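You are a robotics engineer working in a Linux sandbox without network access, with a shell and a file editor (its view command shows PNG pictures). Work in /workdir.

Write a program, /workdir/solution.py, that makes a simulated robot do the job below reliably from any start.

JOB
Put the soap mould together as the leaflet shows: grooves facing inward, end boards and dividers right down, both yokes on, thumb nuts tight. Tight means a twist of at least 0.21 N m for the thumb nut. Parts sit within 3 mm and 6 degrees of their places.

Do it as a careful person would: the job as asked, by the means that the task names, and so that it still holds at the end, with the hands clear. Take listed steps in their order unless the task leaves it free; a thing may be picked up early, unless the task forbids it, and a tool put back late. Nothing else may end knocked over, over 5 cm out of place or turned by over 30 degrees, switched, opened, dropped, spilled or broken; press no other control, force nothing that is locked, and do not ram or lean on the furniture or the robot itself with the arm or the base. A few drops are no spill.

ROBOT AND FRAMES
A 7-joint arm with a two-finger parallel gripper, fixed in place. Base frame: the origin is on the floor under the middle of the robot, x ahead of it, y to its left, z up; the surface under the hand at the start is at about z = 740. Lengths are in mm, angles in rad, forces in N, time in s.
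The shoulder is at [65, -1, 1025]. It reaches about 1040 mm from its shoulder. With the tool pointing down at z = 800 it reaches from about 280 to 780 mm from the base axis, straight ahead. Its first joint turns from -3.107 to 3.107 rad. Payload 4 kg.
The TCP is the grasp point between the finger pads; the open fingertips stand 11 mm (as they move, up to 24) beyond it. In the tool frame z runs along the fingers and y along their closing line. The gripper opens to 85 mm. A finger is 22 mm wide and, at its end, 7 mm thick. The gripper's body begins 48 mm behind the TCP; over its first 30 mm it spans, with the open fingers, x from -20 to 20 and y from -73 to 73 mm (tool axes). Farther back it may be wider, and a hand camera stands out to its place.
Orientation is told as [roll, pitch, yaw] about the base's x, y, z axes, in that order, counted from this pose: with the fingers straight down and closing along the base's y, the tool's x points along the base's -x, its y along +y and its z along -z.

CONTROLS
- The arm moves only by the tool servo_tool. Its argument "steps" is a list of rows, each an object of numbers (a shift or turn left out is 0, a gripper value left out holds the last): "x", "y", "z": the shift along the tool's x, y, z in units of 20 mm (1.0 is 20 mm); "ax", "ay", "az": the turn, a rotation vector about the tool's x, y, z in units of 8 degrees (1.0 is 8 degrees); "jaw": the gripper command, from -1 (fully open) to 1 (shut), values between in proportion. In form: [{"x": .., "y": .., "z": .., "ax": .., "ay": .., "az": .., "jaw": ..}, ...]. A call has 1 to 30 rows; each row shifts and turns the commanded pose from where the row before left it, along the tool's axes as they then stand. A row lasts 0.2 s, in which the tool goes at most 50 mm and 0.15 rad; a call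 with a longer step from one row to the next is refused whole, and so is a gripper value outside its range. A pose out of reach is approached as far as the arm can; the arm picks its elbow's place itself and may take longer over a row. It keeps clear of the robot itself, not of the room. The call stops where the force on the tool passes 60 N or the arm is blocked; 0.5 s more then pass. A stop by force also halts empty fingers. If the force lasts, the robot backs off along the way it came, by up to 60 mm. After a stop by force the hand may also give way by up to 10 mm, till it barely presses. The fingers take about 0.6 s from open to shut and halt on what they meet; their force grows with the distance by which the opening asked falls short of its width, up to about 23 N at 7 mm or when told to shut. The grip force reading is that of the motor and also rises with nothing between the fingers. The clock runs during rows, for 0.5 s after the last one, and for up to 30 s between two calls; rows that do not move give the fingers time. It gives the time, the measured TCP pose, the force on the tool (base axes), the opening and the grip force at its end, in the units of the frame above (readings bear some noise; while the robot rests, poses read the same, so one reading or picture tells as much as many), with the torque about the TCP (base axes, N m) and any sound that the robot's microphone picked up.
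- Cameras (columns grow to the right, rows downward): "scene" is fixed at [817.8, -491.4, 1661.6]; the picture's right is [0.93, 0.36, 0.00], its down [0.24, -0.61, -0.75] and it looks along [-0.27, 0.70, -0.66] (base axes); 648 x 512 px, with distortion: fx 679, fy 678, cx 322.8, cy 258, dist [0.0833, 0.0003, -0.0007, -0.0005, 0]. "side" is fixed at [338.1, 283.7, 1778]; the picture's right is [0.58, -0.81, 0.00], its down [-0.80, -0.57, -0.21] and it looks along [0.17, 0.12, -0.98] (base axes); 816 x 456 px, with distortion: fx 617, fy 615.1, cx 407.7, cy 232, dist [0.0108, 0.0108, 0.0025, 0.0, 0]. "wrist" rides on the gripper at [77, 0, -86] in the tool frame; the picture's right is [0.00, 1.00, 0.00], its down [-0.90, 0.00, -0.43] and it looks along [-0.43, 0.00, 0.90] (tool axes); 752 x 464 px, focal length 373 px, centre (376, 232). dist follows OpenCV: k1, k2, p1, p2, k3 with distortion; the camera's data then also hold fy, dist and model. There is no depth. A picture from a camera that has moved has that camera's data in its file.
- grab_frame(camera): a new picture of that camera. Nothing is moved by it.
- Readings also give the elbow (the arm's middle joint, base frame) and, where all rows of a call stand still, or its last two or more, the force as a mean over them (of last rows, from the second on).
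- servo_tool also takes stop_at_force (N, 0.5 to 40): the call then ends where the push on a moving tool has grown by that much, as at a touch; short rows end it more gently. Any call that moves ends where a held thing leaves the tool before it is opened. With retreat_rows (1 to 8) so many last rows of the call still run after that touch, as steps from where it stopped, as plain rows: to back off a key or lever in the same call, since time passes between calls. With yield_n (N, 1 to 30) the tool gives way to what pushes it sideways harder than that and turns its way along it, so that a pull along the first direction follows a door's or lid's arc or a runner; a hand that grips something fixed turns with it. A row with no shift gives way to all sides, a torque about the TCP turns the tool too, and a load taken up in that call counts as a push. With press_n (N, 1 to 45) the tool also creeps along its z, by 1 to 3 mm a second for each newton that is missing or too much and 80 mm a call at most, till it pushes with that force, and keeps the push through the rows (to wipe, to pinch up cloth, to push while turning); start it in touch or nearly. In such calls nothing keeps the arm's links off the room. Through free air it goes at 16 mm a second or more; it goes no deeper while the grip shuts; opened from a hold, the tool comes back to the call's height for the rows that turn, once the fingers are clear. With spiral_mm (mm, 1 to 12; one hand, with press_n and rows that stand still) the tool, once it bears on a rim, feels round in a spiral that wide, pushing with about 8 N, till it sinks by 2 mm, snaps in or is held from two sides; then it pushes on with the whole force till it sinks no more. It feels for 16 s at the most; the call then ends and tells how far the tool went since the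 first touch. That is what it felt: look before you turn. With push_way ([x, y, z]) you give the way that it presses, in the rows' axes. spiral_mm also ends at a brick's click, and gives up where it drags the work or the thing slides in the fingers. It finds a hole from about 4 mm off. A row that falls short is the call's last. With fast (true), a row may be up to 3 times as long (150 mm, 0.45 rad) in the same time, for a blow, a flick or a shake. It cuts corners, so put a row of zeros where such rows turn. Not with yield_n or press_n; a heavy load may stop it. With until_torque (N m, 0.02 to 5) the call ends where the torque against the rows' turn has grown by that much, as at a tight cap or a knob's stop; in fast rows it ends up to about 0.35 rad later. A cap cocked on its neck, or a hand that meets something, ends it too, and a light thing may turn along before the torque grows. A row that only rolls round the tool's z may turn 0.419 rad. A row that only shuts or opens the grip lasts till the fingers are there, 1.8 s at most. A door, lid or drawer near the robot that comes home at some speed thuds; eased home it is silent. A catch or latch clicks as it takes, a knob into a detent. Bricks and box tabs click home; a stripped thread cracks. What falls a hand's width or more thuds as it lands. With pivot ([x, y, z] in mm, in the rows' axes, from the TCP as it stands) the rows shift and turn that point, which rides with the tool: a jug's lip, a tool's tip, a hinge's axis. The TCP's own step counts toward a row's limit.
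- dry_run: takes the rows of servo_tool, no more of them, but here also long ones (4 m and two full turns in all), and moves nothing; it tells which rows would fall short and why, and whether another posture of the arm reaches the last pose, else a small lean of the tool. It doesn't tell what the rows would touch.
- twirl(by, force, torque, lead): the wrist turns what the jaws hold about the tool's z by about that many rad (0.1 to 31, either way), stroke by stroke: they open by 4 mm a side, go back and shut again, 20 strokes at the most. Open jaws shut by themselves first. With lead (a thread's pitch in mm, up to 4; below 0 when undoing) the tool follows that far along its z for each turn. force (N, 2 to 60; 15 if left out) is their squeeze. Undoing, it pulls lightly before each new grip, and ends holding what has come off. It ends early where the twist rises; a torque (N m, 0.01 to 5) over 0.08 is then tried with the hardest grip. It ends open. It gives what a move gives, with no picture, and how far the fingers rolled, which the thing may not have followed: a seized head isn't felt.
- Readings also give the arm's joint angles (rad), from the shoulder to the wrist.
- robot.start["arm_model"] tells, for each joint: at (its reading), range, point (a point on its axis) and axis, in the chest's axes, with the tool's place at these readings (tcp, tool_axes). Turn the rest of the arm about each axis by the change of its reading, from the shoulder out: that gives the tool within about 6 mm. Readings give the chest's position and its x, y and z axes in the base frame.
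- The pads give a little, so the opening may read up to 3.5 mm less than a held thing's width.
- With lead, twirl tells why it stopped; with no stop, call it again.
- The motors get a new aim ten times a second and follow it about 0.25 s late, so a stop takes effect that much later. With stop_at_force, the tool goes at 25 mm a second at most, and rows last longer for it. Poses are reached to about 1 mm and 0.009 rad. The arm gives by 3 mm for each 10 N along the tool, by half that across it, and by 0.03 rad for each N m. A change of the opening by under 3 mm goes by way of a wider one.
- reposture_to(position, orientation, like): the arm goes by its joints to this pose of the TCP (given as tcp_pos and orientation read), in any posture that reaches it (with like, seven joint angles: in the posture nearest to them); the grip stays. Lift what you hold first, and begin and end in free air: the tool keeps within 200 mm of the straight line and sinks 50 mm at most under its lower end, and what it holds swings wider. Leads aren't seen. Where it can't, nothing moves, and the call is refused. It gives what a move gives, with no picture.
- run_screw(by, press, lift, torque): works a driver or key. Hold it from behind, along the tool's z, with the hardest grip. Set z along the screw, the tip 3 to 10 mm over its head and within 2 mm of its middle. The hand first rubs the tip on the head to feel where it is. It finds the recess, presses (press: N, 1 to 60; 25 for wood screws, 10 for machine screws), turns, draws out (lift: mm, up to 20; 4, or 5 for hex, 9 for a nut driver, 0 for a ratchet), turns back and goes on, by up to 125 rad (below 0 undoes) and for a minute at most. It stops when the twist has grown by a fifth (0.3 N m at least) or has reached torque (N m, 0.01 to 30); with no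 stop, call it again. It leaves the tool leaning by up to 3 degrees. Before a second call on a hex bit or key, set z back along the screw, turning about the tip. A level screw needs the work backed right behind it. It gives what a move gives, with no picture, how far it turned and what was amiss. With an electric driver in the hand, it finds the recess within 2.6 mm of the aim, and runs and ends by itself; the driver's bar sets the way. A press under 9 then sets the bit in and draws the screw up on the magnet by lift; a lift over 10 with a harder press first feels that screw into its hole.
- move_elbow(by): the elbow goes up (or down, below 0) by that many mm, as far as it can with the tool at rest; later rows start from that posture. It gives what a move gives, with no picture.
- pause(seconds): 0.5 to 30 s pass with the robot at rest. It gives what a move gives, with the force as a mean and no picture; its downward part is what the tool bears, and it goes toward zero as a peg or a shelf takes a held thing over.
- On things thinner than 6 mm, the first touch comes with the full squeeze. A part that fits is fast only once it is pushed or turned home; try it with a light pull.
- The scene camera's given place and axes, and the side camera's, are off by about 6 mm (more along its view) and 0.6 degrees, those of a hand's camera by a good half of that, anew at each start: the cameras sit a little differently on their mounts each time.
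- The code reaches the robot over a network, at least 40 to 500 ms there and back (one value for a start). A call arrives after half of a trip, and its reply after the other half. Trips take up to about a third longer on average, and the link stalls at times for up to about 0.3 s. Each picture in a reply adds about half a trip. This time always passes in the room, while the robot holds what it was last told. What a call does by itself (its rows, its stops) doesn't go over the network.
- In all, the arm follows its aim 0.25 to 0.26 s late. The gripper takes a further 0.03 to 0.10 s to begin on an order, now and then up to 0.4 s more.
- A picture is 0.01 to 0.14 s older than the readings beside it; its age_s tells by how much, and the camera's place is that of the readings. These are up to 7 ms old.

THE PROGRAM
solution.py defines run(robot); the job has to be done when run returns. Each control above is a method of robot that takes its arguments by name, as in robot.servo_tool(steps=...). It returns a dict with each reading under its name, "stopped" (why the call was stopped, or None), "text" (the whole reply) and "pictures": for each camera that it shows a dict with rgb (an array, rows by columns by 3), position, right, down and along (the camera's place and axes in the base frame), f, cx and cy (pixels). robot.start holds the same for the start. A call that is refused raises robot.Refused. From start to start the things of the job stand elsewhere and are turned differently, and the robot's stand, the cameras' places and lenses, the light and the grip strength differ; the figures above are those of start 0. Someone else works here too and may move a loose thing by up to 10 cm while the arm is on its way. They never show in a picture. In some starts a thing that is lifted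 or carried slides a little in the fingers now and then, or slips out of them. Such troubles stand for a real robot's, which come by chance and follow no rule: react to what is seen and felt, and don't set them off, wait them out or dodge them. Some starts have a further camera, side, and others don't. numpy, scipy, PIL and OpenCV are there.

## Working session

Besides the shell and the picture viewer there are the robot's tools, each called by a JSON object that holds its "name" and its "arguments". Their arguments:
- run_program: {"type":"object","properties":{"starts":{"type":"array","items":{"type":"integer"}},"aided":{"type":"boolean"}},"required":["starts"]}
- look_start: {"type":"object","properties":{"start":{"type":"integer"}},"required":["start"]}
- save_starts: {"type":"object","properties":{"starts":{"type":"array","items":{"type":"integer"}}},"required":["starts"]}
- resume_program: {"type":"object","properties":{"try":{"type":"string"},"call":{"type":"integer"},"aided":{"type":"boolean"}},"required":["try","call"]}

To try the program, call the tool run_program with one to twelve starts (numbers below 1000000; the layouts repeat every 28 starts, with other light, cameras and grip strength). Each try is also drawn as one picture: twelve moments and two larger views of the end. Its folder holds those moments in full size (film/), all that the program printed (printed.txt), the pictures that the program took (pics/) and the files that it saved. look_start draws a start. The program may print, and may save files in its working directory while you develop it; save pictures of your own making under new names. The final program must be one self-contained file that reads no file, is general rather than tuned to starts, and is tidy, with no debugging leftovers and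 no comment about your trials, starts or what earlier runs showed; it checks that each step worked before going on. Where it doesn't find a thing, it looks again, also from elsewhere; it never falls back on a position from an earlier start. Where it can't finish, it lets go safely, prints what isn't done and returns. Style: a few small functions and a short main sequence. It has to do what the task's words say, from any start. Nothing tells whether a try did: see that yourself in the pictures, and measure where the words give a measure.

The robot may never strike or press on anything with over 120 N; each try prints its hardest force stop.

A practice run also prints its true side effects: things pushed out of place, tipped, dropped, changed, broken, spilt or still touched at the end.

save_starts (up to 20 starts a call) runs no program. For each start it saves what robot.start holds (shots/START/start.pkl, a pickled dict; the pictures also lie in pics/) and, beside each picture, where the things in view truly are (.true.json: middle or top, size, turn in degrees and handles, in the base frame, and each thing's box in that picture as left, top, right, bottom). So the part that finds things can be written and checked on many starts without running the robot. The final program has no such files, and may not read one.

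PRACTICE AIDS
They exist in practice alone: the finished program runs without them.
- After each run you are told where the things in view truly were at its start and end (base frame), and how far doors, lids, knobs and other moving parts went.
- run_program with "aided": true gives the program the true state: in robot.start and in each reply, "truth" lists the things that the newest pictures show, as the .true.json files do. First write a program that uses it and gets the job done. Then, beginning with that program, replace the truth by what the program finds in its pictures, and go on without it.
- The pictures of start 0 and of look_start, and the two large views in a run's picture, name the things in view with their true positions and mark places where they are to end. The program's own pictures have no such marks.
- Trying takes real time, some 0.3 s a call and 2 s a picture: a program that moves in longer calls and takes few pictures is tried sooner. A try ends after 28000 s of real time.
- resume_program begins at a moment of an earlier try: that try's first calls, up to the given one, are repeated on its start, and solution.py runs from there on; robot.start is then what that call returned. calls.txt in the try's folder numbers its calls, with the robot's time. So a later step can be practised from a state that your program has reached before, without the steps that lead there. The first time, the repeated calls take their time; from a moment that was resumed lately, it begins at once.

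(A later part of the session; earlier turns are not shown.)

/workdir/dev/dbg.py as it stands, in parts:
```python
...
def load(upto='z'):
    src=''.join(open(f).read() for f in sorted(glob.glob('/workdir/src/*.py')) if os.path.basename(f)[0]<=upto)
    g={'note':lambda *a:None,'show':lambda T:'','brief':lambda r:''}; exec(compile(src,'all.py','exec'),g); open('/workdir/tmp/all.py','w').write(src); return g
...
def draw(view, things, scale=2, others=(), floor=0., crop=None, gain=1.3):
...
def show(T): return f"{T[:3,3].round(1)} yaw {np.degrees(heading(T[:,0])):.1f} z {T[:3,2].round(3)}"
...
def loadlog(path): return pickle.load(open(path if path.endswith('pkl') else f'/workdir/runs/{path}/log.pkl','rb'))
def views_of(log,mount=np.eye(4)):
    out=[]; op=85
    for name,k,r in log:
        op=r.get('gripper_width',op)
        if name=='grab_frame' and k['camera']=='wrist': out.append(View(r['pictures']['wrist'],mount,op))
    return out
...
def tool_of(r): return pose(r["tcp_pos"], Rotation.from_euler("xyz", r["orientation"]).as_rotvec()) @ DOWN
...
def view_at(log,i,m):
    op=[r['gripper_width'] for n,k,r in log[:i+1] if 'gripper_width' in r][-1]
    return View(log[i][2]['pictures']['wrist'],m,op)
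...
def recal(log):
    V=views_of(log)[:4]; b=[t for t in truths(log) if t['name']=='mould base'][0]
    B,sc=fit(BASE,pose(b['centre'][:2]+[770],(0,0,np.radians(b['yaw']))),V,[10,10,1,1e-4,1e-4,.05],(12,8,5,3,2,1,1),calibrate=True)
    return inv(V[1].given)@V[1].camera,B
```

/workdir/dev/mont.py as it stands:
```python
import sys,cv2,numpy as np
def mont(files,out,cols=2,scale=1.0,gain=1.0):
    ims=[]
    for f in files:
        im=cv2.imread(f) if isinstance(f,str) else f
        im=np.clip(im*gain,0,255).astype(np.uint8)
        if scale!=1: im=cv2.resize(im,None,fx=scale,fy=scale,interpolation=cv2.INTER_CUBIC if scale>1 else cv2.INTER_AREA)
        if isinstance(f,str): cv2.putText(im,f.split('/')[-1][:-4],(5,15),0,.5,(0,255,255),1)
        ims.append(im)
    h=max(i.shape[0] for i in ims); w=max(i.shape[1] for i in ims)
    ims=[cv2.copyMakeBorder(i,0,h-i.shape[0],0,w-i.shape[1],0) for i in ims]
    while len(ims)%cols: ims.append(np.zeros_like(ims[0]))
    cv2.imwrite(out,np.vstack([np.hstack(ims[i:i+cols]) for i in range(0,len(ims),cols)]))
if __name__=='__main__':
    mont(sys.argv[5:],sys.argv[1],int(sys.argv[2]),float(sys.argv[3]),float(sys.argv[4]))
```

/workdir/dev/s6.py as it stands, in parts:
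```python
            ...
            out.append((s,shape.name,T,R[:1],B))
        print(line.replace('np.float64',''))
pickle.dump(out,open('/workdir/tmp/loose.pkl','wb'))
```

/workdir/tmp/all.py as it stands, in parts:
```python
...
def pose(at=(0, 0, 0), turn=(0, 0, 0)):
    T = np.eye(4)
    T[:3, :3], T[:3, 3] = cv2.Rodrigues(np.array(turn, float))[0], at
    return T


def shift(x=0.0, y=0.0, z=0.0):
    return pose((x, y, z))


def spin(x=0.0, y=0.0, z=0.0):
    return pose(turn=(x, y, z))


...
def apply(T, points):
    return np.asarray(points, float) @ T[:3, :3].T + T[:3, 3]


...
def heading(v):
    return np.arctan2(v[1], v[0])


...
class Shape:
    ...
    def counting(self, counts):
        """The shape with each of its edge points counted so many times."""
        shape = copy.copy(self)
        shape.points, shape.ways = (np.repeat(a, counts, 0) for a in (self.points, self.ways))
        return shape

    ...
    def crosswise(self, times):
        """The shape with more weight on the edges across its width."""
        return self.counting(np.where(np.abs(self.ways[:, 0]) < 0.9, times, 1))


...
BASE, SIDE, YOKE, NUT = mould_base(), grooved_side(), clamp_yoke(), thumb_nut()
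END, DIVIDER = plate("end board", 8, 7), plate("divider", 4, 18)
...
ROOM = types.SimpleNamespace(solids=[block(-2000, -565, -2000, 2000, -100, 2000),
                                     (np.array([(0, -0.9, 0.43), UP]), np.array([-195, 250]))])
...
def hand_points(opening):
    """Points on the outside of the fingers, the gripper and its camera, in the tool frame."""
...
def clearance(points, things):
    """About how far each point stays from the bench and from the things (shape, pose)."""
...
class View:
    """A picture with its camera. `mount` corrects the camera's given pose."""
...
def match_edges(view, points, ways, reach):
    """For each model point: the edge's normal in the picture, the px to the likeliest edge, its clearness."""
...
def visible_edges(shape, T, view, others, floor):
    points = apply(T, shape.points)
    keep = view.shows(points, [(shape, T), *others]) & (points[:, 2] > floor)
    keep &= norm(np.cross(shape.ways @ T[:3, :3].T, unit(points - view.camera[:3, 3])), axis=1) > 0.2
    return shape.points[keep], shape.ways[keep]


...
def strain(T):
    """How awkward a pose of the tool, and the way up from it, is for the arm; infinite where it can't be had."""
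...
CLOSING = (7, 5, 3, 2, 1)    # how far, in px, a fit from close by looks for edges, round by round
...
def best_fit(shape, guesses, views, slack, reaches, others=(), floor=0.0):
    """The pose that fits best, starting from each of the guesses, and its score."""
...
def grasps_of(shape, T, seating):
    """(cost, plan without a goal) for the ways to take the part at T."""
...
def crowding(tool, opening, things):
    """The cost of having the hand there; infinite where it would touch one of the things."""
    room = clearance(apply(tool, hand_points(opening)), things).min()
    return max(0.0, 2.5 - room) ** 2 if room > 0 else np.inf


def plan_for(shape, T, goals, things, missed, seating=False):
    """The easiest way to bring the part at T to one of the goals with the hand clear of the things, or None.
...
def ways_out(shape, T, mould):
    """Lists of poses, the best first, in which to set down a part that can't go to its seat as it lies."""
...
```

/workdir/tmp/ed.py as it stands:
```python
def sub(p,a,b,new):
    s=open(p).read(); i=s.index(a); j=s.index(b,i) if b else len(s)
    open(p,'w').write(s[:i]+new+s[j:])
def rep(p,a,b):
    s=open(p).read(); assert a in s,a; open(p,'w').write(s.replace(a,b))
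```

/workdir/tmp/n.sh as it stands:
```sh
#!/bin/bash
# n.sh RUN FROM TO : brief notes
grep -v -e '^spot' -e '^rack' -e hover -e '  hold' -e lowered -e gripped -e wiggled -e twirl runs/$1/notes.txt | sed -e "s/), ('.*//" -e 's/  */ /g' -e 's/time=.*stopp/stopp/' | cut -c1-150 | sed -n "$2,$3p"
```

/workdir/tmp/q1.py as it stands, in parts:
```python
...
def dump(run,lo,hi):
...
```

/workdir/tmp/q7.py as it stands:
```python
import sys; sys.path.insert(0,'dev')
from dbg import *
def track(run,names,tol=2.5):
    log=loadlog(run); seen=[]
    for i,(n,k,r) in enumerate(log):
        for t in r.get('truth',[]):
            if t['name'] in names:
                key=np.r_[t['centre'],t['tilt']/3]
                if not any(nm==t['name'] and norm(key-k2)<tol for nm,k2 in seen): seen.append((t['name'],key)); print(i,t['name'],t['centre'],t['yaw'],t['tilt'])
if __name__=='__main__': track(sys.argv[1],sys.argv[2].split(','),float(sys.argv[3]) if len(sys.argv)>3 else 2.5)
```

View /workdir/runs/023_start16/film.png

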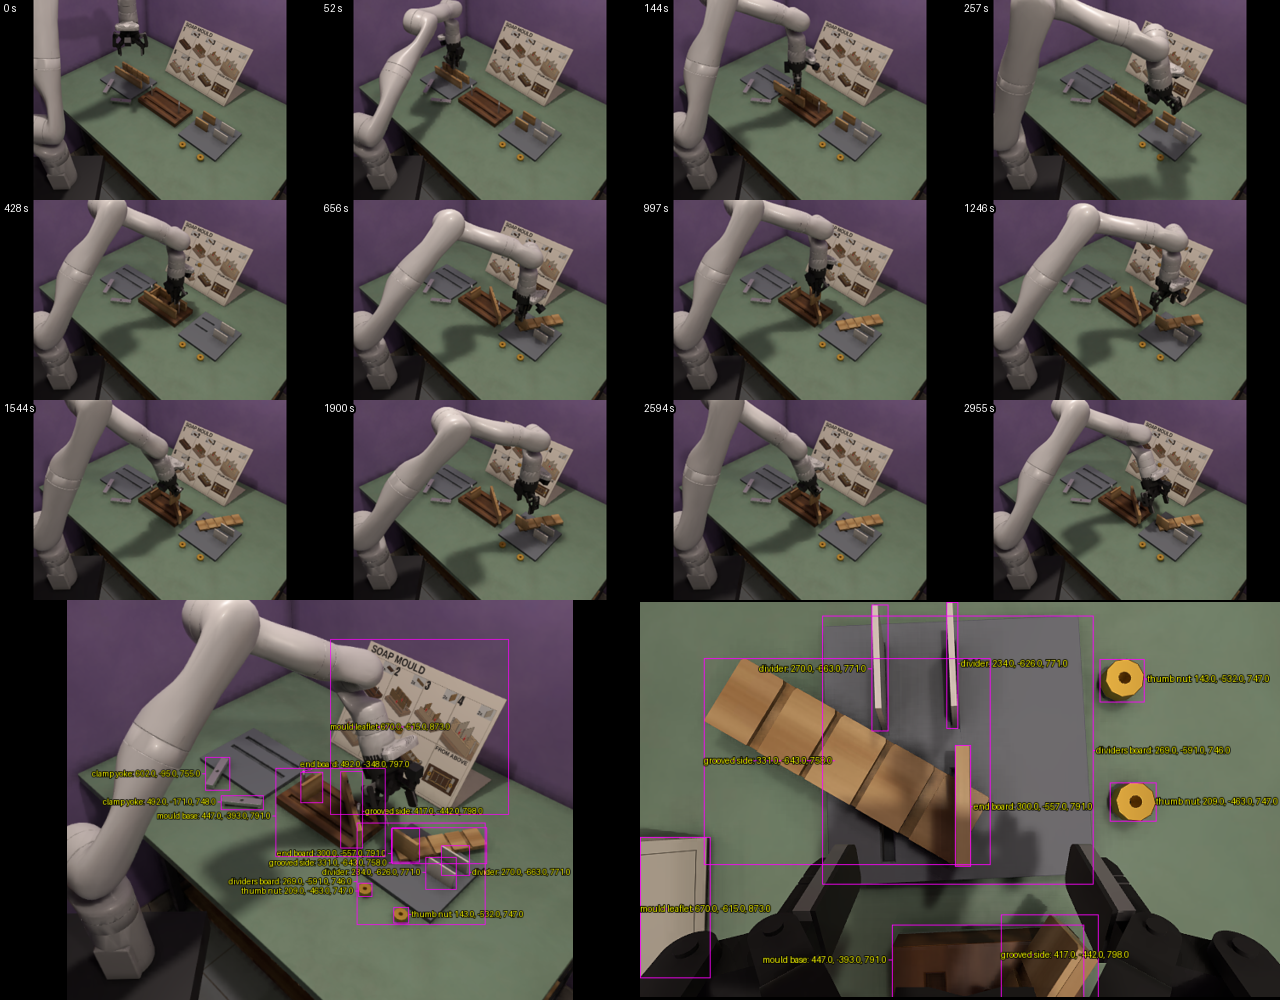

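```bash
cd /workdir && cat > tmp/q8.py <<'EOF'
import sys; sys.path.insert(0,'dev')
from dbg import *
log=loadlog('023_start16')
for i in list(range(160,194))+list(range(234,246)):
    n,k,r=log[i]
    print(i,n[:5],len(k.get('steps',[])),k.get('stop_at_force',''),r.get('tcp_pos',''),r.get('gripper_width',''),r.get('force',''),str(r.get('stopped') or '')[:22],[(t['name'][:3],*t['centre'],t['yaw'],t['tilt']) for t in r.get('truth',[]) if t['name'] in('end board',) and t['centre'][0]<450])
m,B=recal(log)
idx=[i for i in range(160,200) if log[i][0]=='grab_frame']
mont([draw(view_at(log,i,m),[],1) for i in idx[:4]],'tmp/q5.png',2,0.85)
EOF
python3 tmp/q8.py | sed 's/\.0,/,/g'
```

```text
160 servo 2  [304.3, -554.4, 830.1] 20.3 [0, 0.4, 0.2]  [('end', 305, -555, 771, -135, 0)]
161 servo 10 4 [304.3, -554.5, 807.2] 20.3 [-0.2, 0.3, 0.2]  [('end', 305, -555, 771, -135, 0)]
162 servo 1  [304.3, -554.5, 807.3] 8.0 [-0.1, 0.2, 0.3]  [('end', 304, -555, 772, -135, 1)]
163 servo 7  [304, -554.1, 827.7] 8.0 [-0.1, 0.2, -0.8]  [('end', 304, -555, 792, -135, 1)]
164 servo 7  [304.4, -553.6, 919.5] 8.0 [0, -0.1, 0.2]  [('end', 304, -554, 884, -135, 0)]
165 servo 17  [400.8, -439.5, 919.7] 8.0 [0.2, 0.3, -0.2]  [('end', 401, -440, 875, -45, 0)]
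166 servo 2  [401.5, -439, 896.1] 8.0 [-0.1, -0.4, -0.1]  [('end', 402, -439, 852, -45, 0)]
167 servo 2  [401.5, -439, 897.1] 8.0 [-0.3, -0.1, -0.3]  [('end', 402, -439, 853, -45, 0)]
168 grab_ 0      [('end', 402, -439, 853, -45, 0)]
169 servo 2  [400, -436.2, 888.3] 8.0 [-0.4, -0.2, 0.1]  [('end', 400, -437, 844, -45, 0)]
170 servo 9 3.5 [400.1, -435.1, 880.4] 8.0 [-0.6, -0.2, 0.5]  [('end', 400, -436, 836, -45, 0)]
171 servo 16 5 [399.9, -436.7, 842.3] 8.0 [0.4, -0.7, -0.2] stopped in row 15: the [('end', 400, -437, 798, -45, 0)]
172 servo 6 9 [399.8, -436.8, 842.3] 8.0 [0.5, 1.1, 0.5] stopped in row 5: the  [('end', 400, -437, 798, -45, 0)]
173 servo 9  [400.3, -436.8, 899.6] 8.0 [-0.5, 0, -0.4]  [('end', 400, -437, 855, -45, 0)]
174 grab_ 0      [('end', 400, -437, 855, -45, 0)]
175 servo 6  [399.3, -437.1, 887.5] 8.0 [0.5, 0, 0.4]  [('end', 399, -437, 843, -45, 0)]
176 servo 2  [399.3, -437.1, 887.6] 8.0 [0.2, -0.5, -0.1]  [('end', 399, -437, 843, -45, 0)]
177 servo 2  [399.3, -437.1, 887.6] 8.0 [-0.6, -0.3, -0.5]  [('end', 399, -437, 843, -45, 0)]
178 servo 8 3.5 [399.2, -437.7, 880.3] 8.0 [0.9, -0.2, -1.2]  [('end', 399, -438, 836, -45, 0)]
179 servo 16 5 [399.3, -437.5, 842.1] 8.0 [1.8, 0.6, 0.4] stopped in row 14: the [('end', 399, -438, 798, -45, 0)]
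180 servo 6 9 [399.4, -437.5, 842.1] 8.0 [0.4, -0.4, 0.1] stopped in row 5: the  [('end', 399, -438, 798, -45, 0)]
181 servo 9  [399.3, -437.5, 900.2] 8.0 [0.6, -0.2, -0.3]  [('end', 399, -437, 856, -45, 0)]
182 grab_ 0      [('end', 399, -437, 855, -45, 0)]
183 servo 6  [400.7, -435.9, 888.5] 8.0 [-0.2, 1.1, -0.9]  [('end', 401, -436, 844, -45, 0)]
184 servo 9 3.5 [401.2, -436.2, 880.4] 8.0 [-0.3, -0.9, -0.3]  [('end', 401, -436, 836, -45, 0)]
185 servo 16 5 [400, -436.8, 842.1] 8.0 [0.2, -0.7, 0.0] stopped in row 14: the [('end', 400, -437, 797, -45, 0)]
186 servo 6 9 [400, -436.8, 842.1] 8.0 [0.1, -0.3, 0.5] stopped in row 6: the  [('end', 400, -437, 798, -45, 0)]
187 servo 9  [400, -437.2, 900.7] 8.0 [-0.1, -0.8, 0.2]  [('end', 400, -437, 856, -45, 0)]
188 grab_ 0      [('end', 400, -437, 856, -45, 0)]
189 servo 6  [399.7, -436, 888.1] 8.0 [-0.4, 0.3, -0.4]  [('end', 400, -436, 843, -45, 0)]
190 servo 2  [399.6, -436, 888.1] 8.0 [0.4, 0.6, -0.1]  [('end', 400, -436, 843, -45, 0)]
191 servo 8 3.5 [398.7, -435.9, 879.9] 8.0 [-0.1, -0.2, -0.5]  [('end', 399, -436, 835, -45, 0)]
192 servo 16 5 [399.4, -436.9, 842.3] 8.0 [0.3, 0.8, -0.5] stopped in row 15: the [('end', 399, -437, 798, -45, 0)]
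193 servo 6 9 [399.4, -437, 842.3] 8.0 [0, 0.3, -0.1] stopped in row 5: the  [('end', 399, -437, 797, -45, 0)]
234 servo 18 5 [398.5, -438.3, 889.1] 8.0 [-0.4, -0.9, 0.6] stopped in row 4: the  [('end', 398, -439, 844, -45, 0)]
235 servo 18 9 [398.9, -438.7, 888.9] 8.0 [-0.1, 0.5, 1.0] stopped in row 4: the  [('end', 398, -439, 844, -45, 1)]
236 servo 2  [398.8, -438.6, 901.1] 8.0 [0, -0.2, -0.2]  [('end', 398, -439, 857, -45, 1)]
237 grab_ 0      [('end', 398, -439, 856, -45, 1)]
238 servo 6  [401.2, -435.3, 888.7] 8.0 [-0.6, -0.7, 0.0]  [('end', 401, -436, 844, -45, 0)]
239 servo 2  [401.1, -435.3, 888.1] 8.0 [-0.2, -1, 0.6]  [('end', 401, -436, 843, -45, 1)]
240 servo 2  [401.8, -434.3, 888.3] 8.0 [-0.1, -0.6, 0.1]  [('end', 402, -435, 844, -45, 1)]
241 servo 9 3.5 [402.9, -435.2, 881.1] 8.0 [-2.2, -2, 0.2]  [('end', 402, -436, 836, -45, 2)]
242 servo 16 5 [402.9, -435, 865.3] 8.0 [-1.1, -1.4, -0.5] stopped in row 7: the  [('end', 402, -437, 821, -45, 3)]
243 servo 12 9 [401.2, -435.8, 842.2] 8.0 [-1.7, -2.3, 0.1] stopped in row 11: the [('end', 401, -436, 798, -45, 1)]
244 servo 7  [402.9, -435, 923.4] 8.0 [0.4, 0.1, -2.0]  [('end', 402, -436, 879, -45, 3)]
245 servo 17  [307.3, -553.2, 923.7] 8.0 [0.3, -0.1, 0.3]  [('end', 307, -553, 879, -135, 2)]
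```

View /workdir/tmp/q5.png

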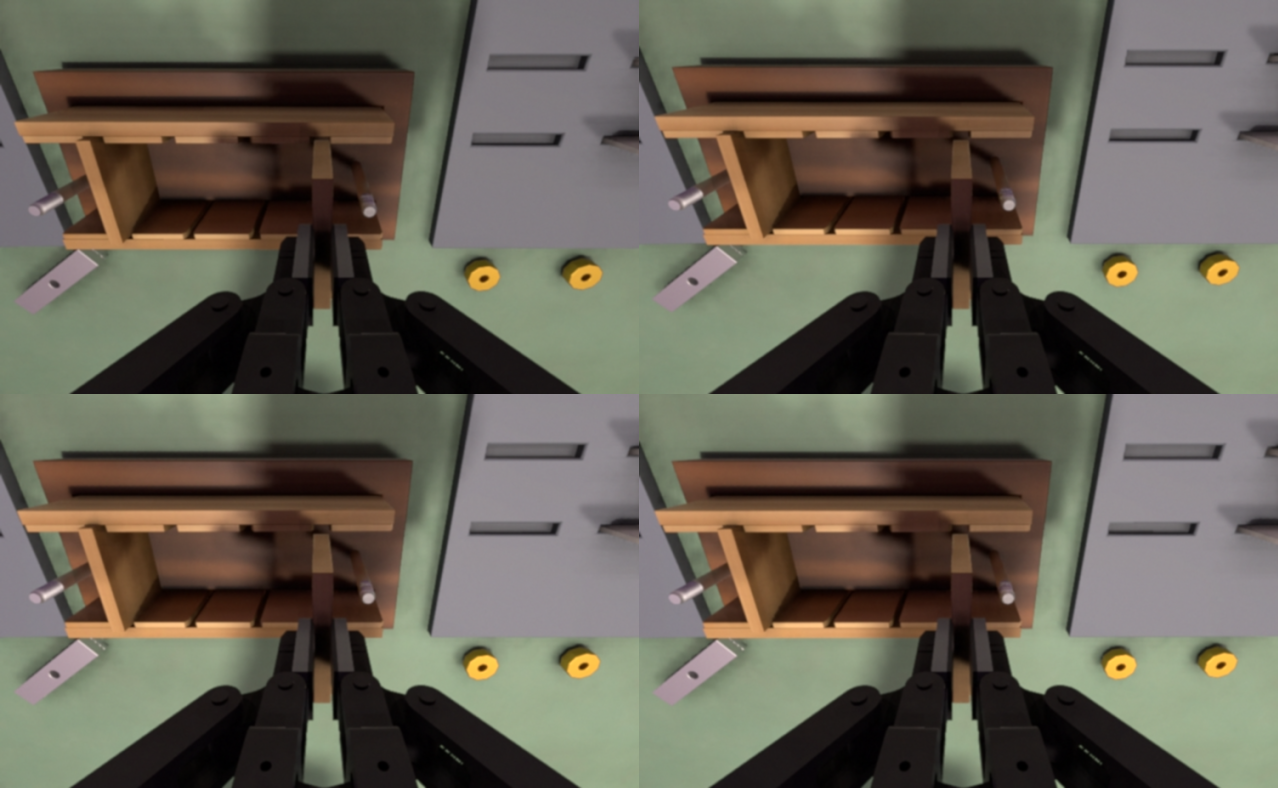

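```bash
cd /workdir && cat > dev/holds.py <<'EOF'
import sys; sys.path.insert(0,'dev')
from dbg import *
SH={s.name:s for s in (SIDE,END,DIVIDER,YOKE,NUT)}
def holds(run):
    """first hold picture after each grip: view, shape, believed pose (true pose at the grip), true slide"""
    log=loadlog(run); m,B=recal(log); out=[]; ref=None
    for i,(n,k,r) in enumerate(log):
        if n=='servo_tool' and len(k['steps'])==1 and k['steps'][0].get('jaw')==1.0:
            ts=[t for t in r.get('truth',[]) if t['name'] in SH]
            ref=None
            if ts:
                t=min(ts,key=lambda t:norm(np.array(t['centre'])-r['tcp_pos']))
                if t['tilt']<6 and norm(np.array(t['centre'])-r['tcp_pos'])<60:
                    s=SH[t['name']]; G=tool_of(r); T=pose(t['centre'],(0,0,np.radians(t['yaw'])))@shift(*-s.middle)
                    H=inv(G)@T; H[1,3]=0
                    if s is not NUT:
                        yaw=heading((inv(G)@T)[:,0]); 
                    ref=(s,H,i)
        elif n=='grab_frame' and ref and i-ref[2]<9:
            s,H,j=ref; ref=None; v=view_at(log,i,m); G=tool_of(log[i-1][2])
            ts=[t for t in r.get('truth',[]) if t['name']==s.name]
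            if not ts or log[i-1][2]['gripper_width']>40: continue
            T=G@H; t=min(ts,key=lambda t:norm(t['centre']-apply(T,s.middle)))
            out.append(dict(run=run,i=i,shape=s,view=v,T=T,G=G,err=apply(inv(T),t['centre'])-s.middle))
    return out
if __name__=='__main__':
    H=[]
    for run in sorted(os.listdir('runs')):
        if run[:3] in ('015','016','017','018','019','021','023') and os.path.exists(f'runs/{run}/log.pkl'):
            try: h=holds(run)
            except Exception as e: print(run,e); continue
            H+=h; print(run,len(h),[(d['shape'].name[:3],d['err'][2].round(1)) for d in h if abs(d['err'][2])>2.5])
    for d in H: d['shape']=d['shape'].name; d['view']=d['view'].__dict__
    pickle.dump(H,open('tmp/holds.pkl','wb'))
EOF
python3 dev/holds.py | sed 's/np.float64//g'; du -sh runs tmp; df -h . | tail -1
```

```text
5.1G	runs
352M	tmp
/dev/vda        252G  6.9G   75G   9% /
```

```bash
cd /workdir && ls runs | tail -60 | tr '\n' ' '; ls runs/023_start16 runs/019_start2; nproc; free -g | head -2
```

```text
006_start23 006_start24 006_start27 006_start3 006_start7 006_start8 006_start9 007_start3 008_start3 009_start1 009_start12 010_start0 010_start11 010_start17 010_start21 010_start23 010_start24 010_start25 010_start7 010_start8 010_start9 011_start1 011_start7 012_start7 013_start7 014_start7 015_start0 015_start23 015_start25 015_start9 016_start0 017_start28 018_start10 018_start13 018_start14 018_start15 018_start2 018_start4 018_start5 018_start6 019_start2 019_start4 019_start5 019_start6 020_start30 020_start33 020_start38 020_start41 021_start10 021_start13 021_start14 021_start5 022_start10 022_start14 022_start16 022_start5 023_start10 023_start14 023_start16 023_start5 runs/019_start2:
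calls.txt
film
film.png
log.pkl
notes.txt
pics
printed.txt
solution.py

runs/023_start16:
calls.txt
film
film.png
log.pkl
notes.txt
pics
printed.txt
solution.py
2
               total        used        free      shared  buff/cache   available
Mem:               3           0           3           0           0           3
```

```bash
cd /workdir && python3 - <<'EOF'
import sys; sys.path.insert(0,'/workdir/tmp')
from ed import *
P='/workdir/dev/holds.py'
rep(P,"v=view_at(log,i,m);","v=(r['pictures']['wrist'],m,log[i-1][2]['gripper_width']);")
rep(P,"; d['view']=d['view'].__dict__","")
rep(P,"'015','016','017','018','019','021','023'","'010','015','016','017','019','021','023'")
rep('/workdir/dev/dbg.py',"V=views_of(log)[:4];","V=views_of(log[:[i for i,c in enumerate(log) if c[0]=='grab_frame'][3]+1]);")
EOF
python3 -u dev/holds.py 2>&1 | sed 's/np.float64//g'
```

```text
010_start0 0 []
010_start11 6 [('end', (-5.1))]
010_start17 2 [('div', (-5.6))]
010_start21 6 []
010_start23 6 [('gro', (-7.8)), ('gro', (-5.3)), ('div', (-7.4))]
010_start24 6 []
010_start25 3 [('end', (-5.1))]
010_start7 6 []
010_start8 6 []
010_start9 6 []
015_start0 8 []
015_start23 8 []
015_start25 8 [('gro', (-5.7)), ('gro', (-6.0))]
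015_start9 9 []
016_start0 list index out of range
017_start28 10 []
019_start2 9 [('gro', (-6.2))]
019_start4 7 []
019_start5 1 []
019_start6 9 []
021_start10 9 []
021_start13 8 []
021_start14 5 []
021_start5 2 [('gro', (-5.5)), ('gro', (-6.1))]
023_start10 9 [('end', (-6.6))]
023_start14 8 []
023_start16 14 [('end', (-8.8)), ('end', (-4.8))]
023_start5 3 [('gro', (-16.5)), ('gro', (-6.9))]
```

```bash
cd /workdir && cat > tmp/h3.py <<'EOF'
import sys; sys.path.insert(0,'dev')
from holds import *
H=pickle.load(open('tmp/holds.pkl','rb'))
def cur(shape,v,T,held):
    upward, closing = np.abs(T[2, :3]), np.abs(held[1, :3])
    return best_fit(shape.crosswise(6),[shift(z=-s)@T for s in (0,4,8)],[v],[*1 + 2 * upward - closing / 2, *0.003 - 0.0025 * closing],CLOSING)
def many(shape,v,T,held):
    upward, closing = np.abs(T[2, :3]), np.abs(held[1, :3])
    return best_fit(shape.crosswise(6),[shift(z=-s)@T for s in range(0,18,2)],[v],[*0.5 + upward, *0.003 - 0.0025 * closing],(4,3,2,1))
def many2(shape,v,T,held):
    upward, closing = np.abs(T[2, :3]), np.abs(held[1, :3])
    return best_fit(shape.crosswise(6),[shift(z=-s)@T for s in range(0,18,2)],[v],[*0.25 + upward+closing/4, *0.003 - 0.0025 * closing],(5,3,2,1))
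if __name__=='__main__':
  for f in (cur,many,many2):
    E={}
    for d in H:
        s=SH[d['shape']]; v=View(*d['view']); T=d['T']
        if abs(d['err'][0])>3 or abs(d['err'][1])>3: continue
        F,sc=f(s,v,T,inv(d['G'])@T); e=apply(inv(T)@F,s.middle)-s.middle-d['err']
        E.setdefault(s.name,[]).append(e)
        if abs(e[2])>2.2 or abs(e[0])>2: print('  ',d['run'],d['i'],s.name,d['err'],e,round(sc,2))
    print(f.__name__,{k:(np.mean(v,0),np.std(v,0)) for k,v in E.items()})
EOF
python3 tmp/h3.py | sed 's/array//g'
```

```text
   010_start11 194 divider [-0.09 -1.1   0.18] [  1.35   0.21 -11.19] 0.63
   010_start7 160 divider [ 0.28 -1.31  0.21] [ -0.63   0.36 -13.3 ] 0.61
   010_start7 193 divider [-0.04 -1.28 -0.73] [ 1.78  0.46 -8.17] 0.5
   019_start4 27 grooved side [ 0.11 -0.21 -0.7 ] [0.44 0.71 2.23] 0.66
   019_start4 59 grooved side [-0.39 -0.45 -1.  ] [-0.32  0.3   2.5 ] 0.8
   019_start4 161 divider [-0.42  0.   -1.14] [ 0.1   0.1  -5.45] 0.64
   023_start16 168 end board [-0.39  0.44 -8.8 ] [ 1.29 -0.32  2.9 ] 0.8
   023_start5 28 grooved side [  0.63  -0.29 -16.5 ] [-0.95  0.3   5.64] 0.4
cur {'grooved side': (([0.04, 0.08, 0.36]), ([0.41, 0.45, 1.06])), 'end board': (([ 0.03, -0.02, -0.18]), ([0.49, 0.5 , 0.81])), 'divider': (([-0.08, -0.05, -1.27]), ([0.62, 0.55, 2.97])), 'clamp yoke': (([-0.24, -0.09, -0.37]), ([0.45, 0.47, 0.56])), 'thumb nut': (([0.2 , 0.02, 0.73]), ([0.41, 0.74, 0.68]))}
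   010_start11 194 divider [-0.09 -1.1   0.18] [  1.02   0.17 -12.28] 0.63
   010_start23 157 divider [-0.24  0.49 -7.41] [-0.12  0.93 -4.78] 0.56
   010_start23 186 divider [-0.01 -0.59 -0.31] [  0.88  -0.03 -14.88] 0.57
   010_start7 160 divider [ 0.28 -1.31  0.21] [ -0.57   0.35 -13.4 ] 0.61
   010_start7 193 divider [-0.04 -1.28 -0.73] [  1.19  -0.11 -17.33] 0.49
   019_start4 27 grooved side [ 0.11 -0.21 -0.7 ] [0.44 0.64 2.39] 0.7
   019_start4 59 grooved side [-0.39 -0.45 -1.  ] [-0.28  0.3   2.46] 0.8
   019_start4 161 divider [-0.42  0.   -1.14] [ 0.17  0.09 -4.53] 0.64
   023_start16 168 end board [-0.39  0.44 -8.8 ] [ 1.16 -0.32  2.54] 0.8
many {'grooved side': (([0.01, 0.07, 0.21]), ([0.4 , 0.43, 0.78])), 'end board': (([ 0.02, -0.02, -0.2 ]), ([0.46, 0.5 , 0.78])), 'divider': (([-0.08, -0.08, -1.97]), ([0.55, 0.54, 4.31])), 'clamp yoke': (([-0.23, -0.09, -0.35]), ([0.44, 0.47, 0.55])), 'thumb nut': (([0.12, 0.02, 0.48]), ([0.33, 0.67, 0.67]))}
   010_start11 194 divider [-0.09 -1.1   0.18] [  0.47   0.11 -14.23] 0.63
   010_start23 157 divider [-0.24  0.49 -7.41] [-0.06  0.92 -4.45] 0.56
   010_start23 186 divider [-0.01 -0.59 -0.31] [  0.56  -0.06 -16.21] 0.58
   010_start7 160 divider [ 0.28 -1.31  0.21] [ -0.46   0.37 -12.92] 0.62
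   010_start7 193 divider [-0.04 -1.28 -0.73] [  0.36  -0.15 -16.15] 0.47
   019_start4 59 grooved side [-0.39 -0.45 -1.  ] [-0.16  0.29  2.32] 0.77
   019_start4 161 divider [-0.42  0.   -1.14] [ 0.28  0.09 -4.51] 0.64
   023_start16 168 end board [-0.39  0.44 -8.8 ] [ 1.03 -0.32  2.26] 0.8
many2 {'grooved side': (([0.01, 0.07, 0.21]), ([0.4 , 0.44, 0.74])), 'end board': (([ 0.02, -0.02, -0.22]), ([0.42, 0.5 , 0.75])), 'divider': (([-0.08, -0.08, -1.96]), ([0.45, 0.54, 4.42])), 'clamp yoke': (([-0.23, -0.09, -0.35]), ([0.42, 0.46, 0.54])), 'thumb nut': (([0.12, 0.03, 0.34]), ([0.34, 0.63, 0.71]))}
```

```bash
cd /workdir && cat > tmp/h4.py <<'EOF'
import sys; sys.path.insert(0,'tmp')
from h3 import *
ims=[]
for d in H:
    if (d['run'],d['i']) in [('010_start11',194),('010_start7',160),('010_start23',157),('019_start4',161),('023_start16',168)]:
        s=SH[d['shape']]; v=View(*d['view']); T=d['T']; F,sc=many2(s,v,T,inv(d['G'])@T); Tt=T@shift(0,0,d['err'][2])
        c=lambda im: im[260:860,650:860]
        ims+=[c(draw(v,[],2,gain=1.6)),c(draw(v,[(s,F)],2,gain=1.6)),c(draw(v,[(s,Tt)],2,gain=1.6))]
mont(ims,'tmp/q5.png',9,0.8)
EOF
python3 tmp/h4.py
```

```text
(no output)
```

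View /workdir/tmp/q5.png

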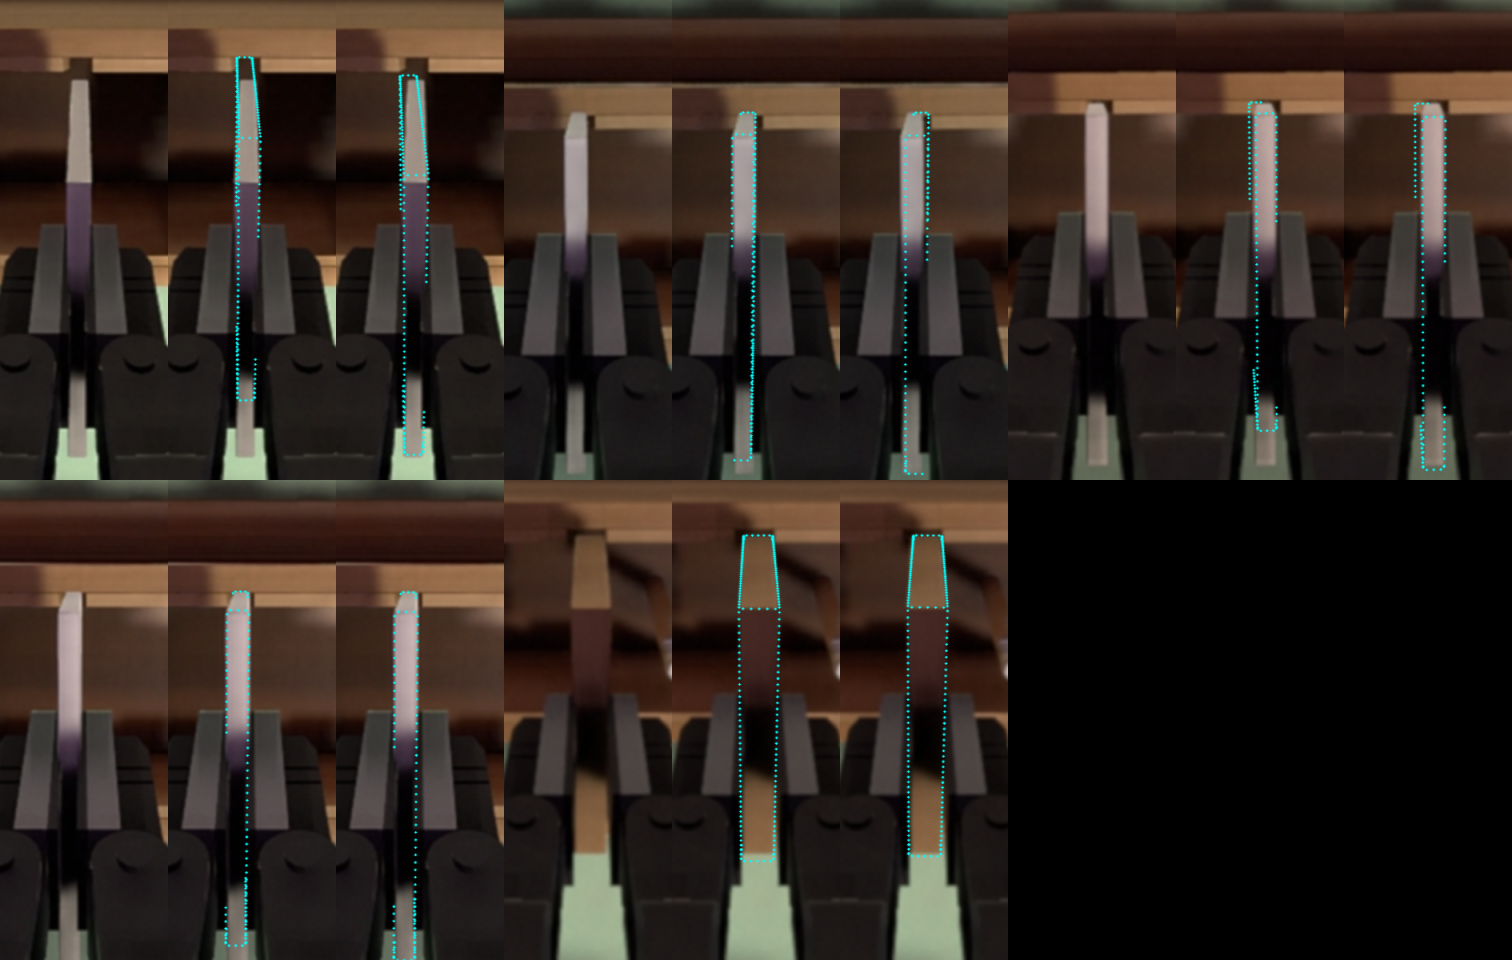

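```bash
cd /workdir && cat > tmp/h5.py <<'EOF'
import sys; sys.path.insert(0,'tmp')
from h3 import *
for d in H:
    if (d['run'],d['i']) in [('010_start11',194),('010_start7',160),('023_start16',168)]:
        s=SH[d['shape']]; v=View(*d['view']); T=d['T']; F,sc=many2(s,v,T,inv(d['G'])@T); Tt=T@shift(0,0,d['err'][2])
        for name,X in (('fit',F),('true',Tt)):
            P,W=visible_edges(s,X,v,(),0); k=np.abs(W[:,1])>0.9
            n,g,st=match_edges(v,apply(X,P[k]),W[k]@X[:3,:3].T,5)
            print(d['run'],name,len(P),(np.abs(W[:,0])<0.9).sum()); print(np.c_[P[k],g*n[:,1],st].T)
EOF
python3 tmp/h5.py
```

```text
010_start11 fit 200 101
[[ 33.5   33.5   33.5   33.5   33.5   33.5  -33.5  -33.5  -33.5 ]
 [ -1.33   0.     1.33  -1.33   0.     1.33  -1.33   0.     1.33]
 [  0.     0.     0.   -53.   -53.   -53.     0.     0.     0.  ]
 [ 10.25   2.34  -0.51  -0.08  -0.03  -0.08  10.75   9.39  10.25]
 [  0.     0.02   0.01   1.     1.     0.99   0.     0.     0.  ]]
010_start11 true 191 97
[[ 33.5   33.5   33.5   33.5   33.5   33.5  -33.5  -33.5  -33.5 ]
 [ -1.33   0.     1.33  -1.33   0.     1.33  -1.33   0.     1.33]
 [  0.     0.     0.   -53.   -53.   -53.     0.     0.     0.  ]
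 [  4.93   4.85   4.22   2.71   3.1   -3.32   1.6    1.7    1.51]
 [  0.99   0.99   0.99   1.     0.97   0.89   0.91   0.97   0.95]]
010_start7 fit 113 31
[[ 33.5   33.5   33.5   33.5   33.5   33.5  -33.5  -33.5  -33.5 ]
 [ -1.33   0.     1.33  -1.33   0.     1.33  -1.33   0.     1.33]
 [  0.     0.     0.   -53.   -53.   -53.     0.     0.     0.  ]
 [ -8.59  -6.37  -6.37   0.61   0.58  -0.43  10.63  10.25  10.25]
 [  0.99   1.     1.     1.     0.99   0.94   0.     0.     0.  ]]
010_start7 true 110 22
[[ 33.5   33.5   33.5   33.5   33.5   33.5  -33.5  -33.5  -33.5 ]
 [ -1.33   0.     1.33  -1.33   0.     1.33  -1.33   0.     1.33]
 [  0.     0.     0.   -53.   -53.   -53.     0.     0.     0.  ]
 [-10.61   0.43  -8.44  -0.2   -0.37  -1.31  -2.86  -2.83  -2.78]
 [  0.99   0.6    0.99   0.99   0.97   0.95   0.95   0.95   0.81]]
023_start16 fit 185 95
[[ 33.5   33.5   33.5   33.5   33.5   33.5   33.5   33.5   33.5   33.5  -33.5  -33.5  -33.5  -33.5  -33.5 ]
 [ -3.2   -1.6    0.     1.6    3.2   -3.2   -1.6    0.     1.6    3.2   -3.2   -1.6    0.     1.6    3.2 ]
 [  0.     0.     0.     0.     0.   -53.   -53.   -53.   -53.   -53.     0.     0.     0.     0.     0.  ]
 [ -0.07  -0.07  -0.06  -0.08  -0.08   0.09   0.06   0.01   0.     0.06  -4.64  -4.59  -4.61  -4.61  10.43]
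 [  0.99   0.99   0.99   0.99   0.99   0.97   0.98   0.98   0.99   0.99   0.97   0.98   0.98   0.98   0.  ]]
023_start16 true 185 95
[[ 33.5   33.5   33.5   33.5   33.5   33.5   33.5   33.5   33.5   33.5  -33.5  -33.5  -33.5  -33.5  -33.5 ]
 [ -3.2   -1.6    0.     1.6    3.2   -3.2   -1.6    0.     1.6    3.2   -3.2   -1.6    0.     1.6    3.2 ]
 [  0.     0.     0.     0.     0.   -53.   -53.   -53.   -53.   -53.     0.     0.     0.     0.     0.  ]
 [  0.68   0.78   0.82   0.84   0.88  -4.2    0.02   0.01   0.01   0.03  -1.55  -1.5   -1.5   -1.49  10.25]
 [  0.98   0.99   0.99   0.99   0.99   0.99   0.98   0.98   0.99   0.99   0.97   0.98   0.98   0.98   0.  ]]
```

```bash
cd /workdir && cat > tmp/h6.py <<'EOF'
import sys; sys.path.insert(0,'tmp')
from h3 import *
def mk(times,slides,reaches,sx=1):
  def f(shape,v,T,held):
    upward, closing = np.abs(T[2, :3]), np.abs(held[1, :3])
    s=shape.counting(np.where(np.abs(shape.ways@held[1,:3])>0.9,times if shape is not DIVIDER else 2*times,1))
    return best_fit(s,[shift(z=-s)@T for s in slides],[v],[*sx + (3-sx) * upward - closing*(sx-.5), *0.003 - 0.0025 * closing],reaches)
  f.__name__=str((times,slides,reaches,sx)); return f
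for f in (mk(12,(0,4,8,12,16),CLOSING),mk(6,(0,3,6,9,12,15),(5,3,2,1))):
    E={}
    for d in H:
        s=SH[d['shape']]; v=View(*d['view']); T=d['T']
        if abs(d['err'][0])>3 or abs(d['err'][1])>3: continue
        F,sc=f(s,v,T,inv(d['G'])@T); e=apply(inv(T)@F,s.middle)-s.middle-d['err']
        E.setdefault(s.name,[]).append(np.r_[e,sc])
        if abs(e[2])>2.2 or abs(e[0])>2: print('  ',d['run'],d['i'],s.name,d['err'],e,round(sc,2))
    print(f.__name__,{k:(np.mean(v,0),np.std(v,0)) for k,v in E.items()})
EOF
python3 tmp/h6.py | sed 's/array//g'
```

```text
   019_start4 59 grooved side [-0.39 -0.45 -1.  ] [-0.34  0.28  2.53] 0.81
   023_start16 138 end board [-0.35 -1.   -0.26] [ 0.99  1.02 -2.43] 0.59
(12, (0, 4, 8, 12, 16), (7, 5, 3, 2, 1), 1) {'grooved side': (([0.04, 0.09, 0.27, 0.76]), ([0.38, 0.45, 0.75, 0.07])), 'end board': (([-0.15, -0.02, -0.49,  0.83]), ([0.46, 0.52, 0.71, 0.06])), 'divider': (([-0.25,  0.04, -0.46,  0.69]), ([0.48, 0.66, 0.79, 0.12])), 'clamp yoke': (([-0.23, -0.1 , -0.38,  0.79]), ([0.5 , 0.49, 0.58, 0.03])), 'thumb nut': (([ 0.19, -0.06,  0.6 ,  0.58]), ([0.3 , 0.63, 0.61, 0.04]))}
   010_start7 193 divider [-0.04 -1.28 -0.73] [  0.78   0.03 -19.37] 0.43
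   019_start4 27 grooved side [ 0.11 -0.21 -0.7 ] [0.48 0.71 2.41] 0.69
   019_start4 59 grooved side [-0.39 -0.45 -1.  ] [-0.33  0.28  2.51] 0.79
   023_start16 138 end board [-0.35 -1.   -0.26] [ 0.87  1.02 -2.31] 0.54
(6, (0, 3, 6, 9, 12, 15), (5, 3, 2, 1), 1) {'grooved side': (([0.04, 0.09, 0.25, 0.73]), ([0.38, 0.44, 0.76, 0.06])), 'end board': (([-0.13, -0.02, -0.47,  0.8 ]), ([0.44, 0.51, 0.69, 0.07])), 'divider': (([-0.23,  0.02, -0.94,  0.67]), ([0.51, 0.65, 3.02, 0.11])), 'clamp yoke': (([-0.23, -0.1 , -0.39,  0.77]), ([0.49, 0.49, 0.57, 0.03])), 'thumb nut': (([ 0.16, -0.05,  0.57,  0.55]), ([0.29, 0.62, 0.6 , 0.03]))}
```

```bash
cd /workdir && tmp/n.sh 023_start5 25 44; python3 tmp/q7.py 023_start5 'end board' 6 | head -12; cat > tmp/p1.py <<'EOF'
import sys; sys.path.insert(0,'dev')
from dbg import *
B=pose((446,-463,770),(0,0,np.radians(-135))); things=[(BASE,B),(ROOM,B)]
T=B@shift(0,-160,-30)@spin(x=np.pi)
O=sorted(grasps_of(NUT,T,False),key=lambda o:o[0])
print(len(O))
goals=next(ways_out(NUT,T,B)); print(len(goals))
for c,p in O:
    tool=p.start@p.grasp
    if p.play==12 and tool[2,2]>-0.65 and abs(p.grasp[2,3])>0:
        cr=crowding(tool,p.width+p.play,things)
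        if cr<np.inf: print(round(c,1),p.grasp[:3,3],tool[:3,2],round(cr,1),[(round(strain(g@p.grasp),1),round(crowding(g@p.grasp,p.width+3,things),1),(g@p.grasp)[2,2].round(2)) for g in goals if strain(g@p.grasp)<np.inf][:3])
EOF
python3 tmp/p1.py | sed 's/np.float64//g' | head -20
```

```text
examined end board [ 188.9 -671.2 793.6] yaw 45.4 z [ 0.04 -0.01 1. ] 0.21530973203275194
examined end board [ 197. -660.1 798.2] yaw 45.4 z [ 0.03 -0.04 1. ] 0.563562261028188
examined end board [ 286.4 -505.5 802.9] yaw 135.6 z [-0.01 0.06 1. ] 0.08338939705168892
examined end board [ 631. -303.5 807.8] yaw 44.7 z [ 0.06 -0.12 0.99] 0.29538275839293054
examined end board [ 600.8 -335.1 801.7] yaw 45.3 z [ 0.02 -0. 1. ] 0.28929248665257695
examined end board [ 609. -264.3 806.7] yaw 45.5 z [ 0.07 -0.06 1. ] 0.4102842964977297
examined end board [ 329.2 -606.5 794.7] yaw 44.4 z [ 0.04 -0.03 1. ] 0.13070136524035958
strays end board 225 [('[ 245.6 -598.7 755.5] yaw 42.2 z [ 0.67 -0.74 0. ]', 0.75
 plan [ -0. 14.76 -27.5 ] [ 0. -1. -0.] 67.0 [ 20.4 -141.5 -25.2] yaw 132.2 z [0.74 0.67 0. ] 225
strays end board 253 [('[ 295.5 -342.8 743.6] yaw -2.5 z [-0.04 -1. 0.01]', 0.7
 plan [ 0. 17.7 -27.5] [-0. -1. -0.] 55.0 [ 24.4 -147.3 -24.9] yaw 117.5 z [0.89 0.46 0.01] 253
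strays end board 280 [('[ 290.3 -342. 743.2] yaw -17.5 z [-0.3 -0.95 -0.01]', 0.66
 plan [ 0. 17.7 -27.5] [-0. -1. -0.] 55.0 [ 26.2 -168.2 -25.2] yaw 72.5 z [ 0.95 -0.3 -0.01] 280
strays end board 308 [('[ 273.2 -328.7 743.1] yaw 117.5 z [-0.89 -0.46 -0.01]', 0.78
 plan [ -0. -14.76 -27.5 ] [0. 1. 0.] 67.0 [ -24.4 -172.7 -25.1] yaw 117.5 z [-0.89 -0.46 -0.01] 308
strays end board 338 [('[ 304.7 -289.2 743.1] yaw -17.0 z [0.29 0.96 0.01]', 0.72
 plan [ -0. -14.76 -27.5 ] [0. 1. 0.] 67.0 [ -20.1 -178.8 -24.9] yaw 133.0 z [-0.73 -0.68 0.01] 338
strays end board 364 [('[ 298.3 -288.1 743.1] yaw 178.6 z [ 0.03 1. -0.01]', 0.7
 plan [ -0. 17.7 -27.5] [ 0. -1. -0.] 55.0 [ -27.5 -159.3 -25.3] yaw -91.4 z [-1. 0.03 -0.01] 364
strays end board 390 [('[ 317.8 -296.7 743.8] yaw 133.7 z [0.72 0.69 0. ]', 0.77
0 end board [269.0, -590.0, 771.0] -135.0 0
0 end board [308.0, -629.0, 771.0] -135.0 0
123 end board [270.0, -591.0, 792.0] -135.0 0
124 end board [270.0, -590.0, 884.0] -135.0 0
125 end board [227.0, -579.0, 756.0] 42.0 90
150 end board [309.0, -629.0, 791.0] -135.0 0
151 end board [309.0, -629.0, 883.0] -135.0 0
152 end board [457.0, -383.0, 885.0] -45.0 0
153 end board [457.0, -384.0, 861.0] -45.0 0
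156 end board [457.0, -382.0, 849.0] -45.0 0
158 end board [456.0, -382.0, 840.0] -45.0 0
159 end board [456.0, -383.0, 797.0] -45.0 0
394
24
4.5 [ 13.41   0.   -25.01] [ 0.55  0.55 -0.62] 0.0 [((5.1), inf, (-0.54)), ((5.3), inf, (-0.54)), ((5.5), inf, (-0.54))]
```

```bash
cd /workdir && cat > tmp/p2.py <<'EOF'
import sys; sys.path.insert(0,'dev')
from dbg import *
B=pose((411,-428,770),(0,0,np.radians(-135))); things=[(BASE,B),(ROOM,B)]
T=B@pose((-27,-160,-26),(0,0,-np.pi/2))@spin(x=np.pi/2)
print(show(inv(B)@T))
O=sorted(grasps_of(END,T,False),key=lambda o:o[0])
goals=next(ways_out(END,T,B)); print(len(O),len(goals))
for c,p in O:
    tool=p.start@p.grasp
    if p.play==12 and tool[2,2]>-0.85 and p.width==67:
        cr=crowding(tool,p.width+p.play,things)
        print(round(c,1),p.grasp[:3,3],tool[:3,2],round(cr,1),clearance(apply(tool,hand_points(79)),things).min().round(1),[(round(strain(g@p.grasp),1),round(crowding(g@p.grasp,p.width+3,things),1),(g@p.grasp)[2,2].round(2)) for g in goals if strain(g@p.grasp)<np.inf][:2])
print(show(inv(B)@plan_for(END,T,goals,things,[]).goal))
EOF
python3 tmp/p2.py 2>&1| sed 's/np.float64//g' | head -24
```

```text
[ -27. -160.  -26.] yaw -90.0 z [-1.  0.  0.]
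90 12
2.1 [  0.    17.96 -32.12] [ 0.4   0.4  -0.83] 0.0 4.7 []
2.1 [ -0.    17.96 -22.88] [-0.4  -0.4  -0.83] 0.0 4.7 [((4.8), inf, (-0.56)), ((4.9), inf, (-0.56))]
2.2 [ -0.    17.96 -22.88] [-0.4  -0.4  -0.83] 0.0 4.7 []
2.2 [  0.    17.96 -32.12] [ 0.4   0.4  -0.83] 0.0 4.7 []
2.8 [  0.    17.79 -33.2 ] [ 0.46  0.46 -0.76] 0.0 4.5 []
2.9 [ -0.    17.79 -21.8 ] [-0.46 -0.46 -0.76] 0.0 4.5 []
3.5 [  0.    17.42 -34.39] [ 0.51  0.51 -0.7 ] inf -3.7 []
3.6 [ -0.    17.42 -20.61] [-0.51 -0.51 -0.7 ] inf -3.7 [((4.6), 0.0, (-0.72))]
4.3 [  0.    16.85 -35.67] [ 0.55  0.55 -0.62] inf -16.6 []
4.5 [ -0.    16.85 -19.33] [-0.55 -0.55 -0.62] inf -16.6 [((2.8), 0.0, (-0.78)), ((2.6), 0.0, (-0.78))]
Traceback (most recent call last):
  File "/workdir/tmp/p2.py", line 13, in <module>
    print(show(inv(B)@plan_for(END,T,goals,things,[]).goal))
                      ^^^^^^^^^^^^^^^^^^^^^^^^^^^^^^^^^^^^
AttributeError: 'NoneType' object has no attribute 'goal'
```

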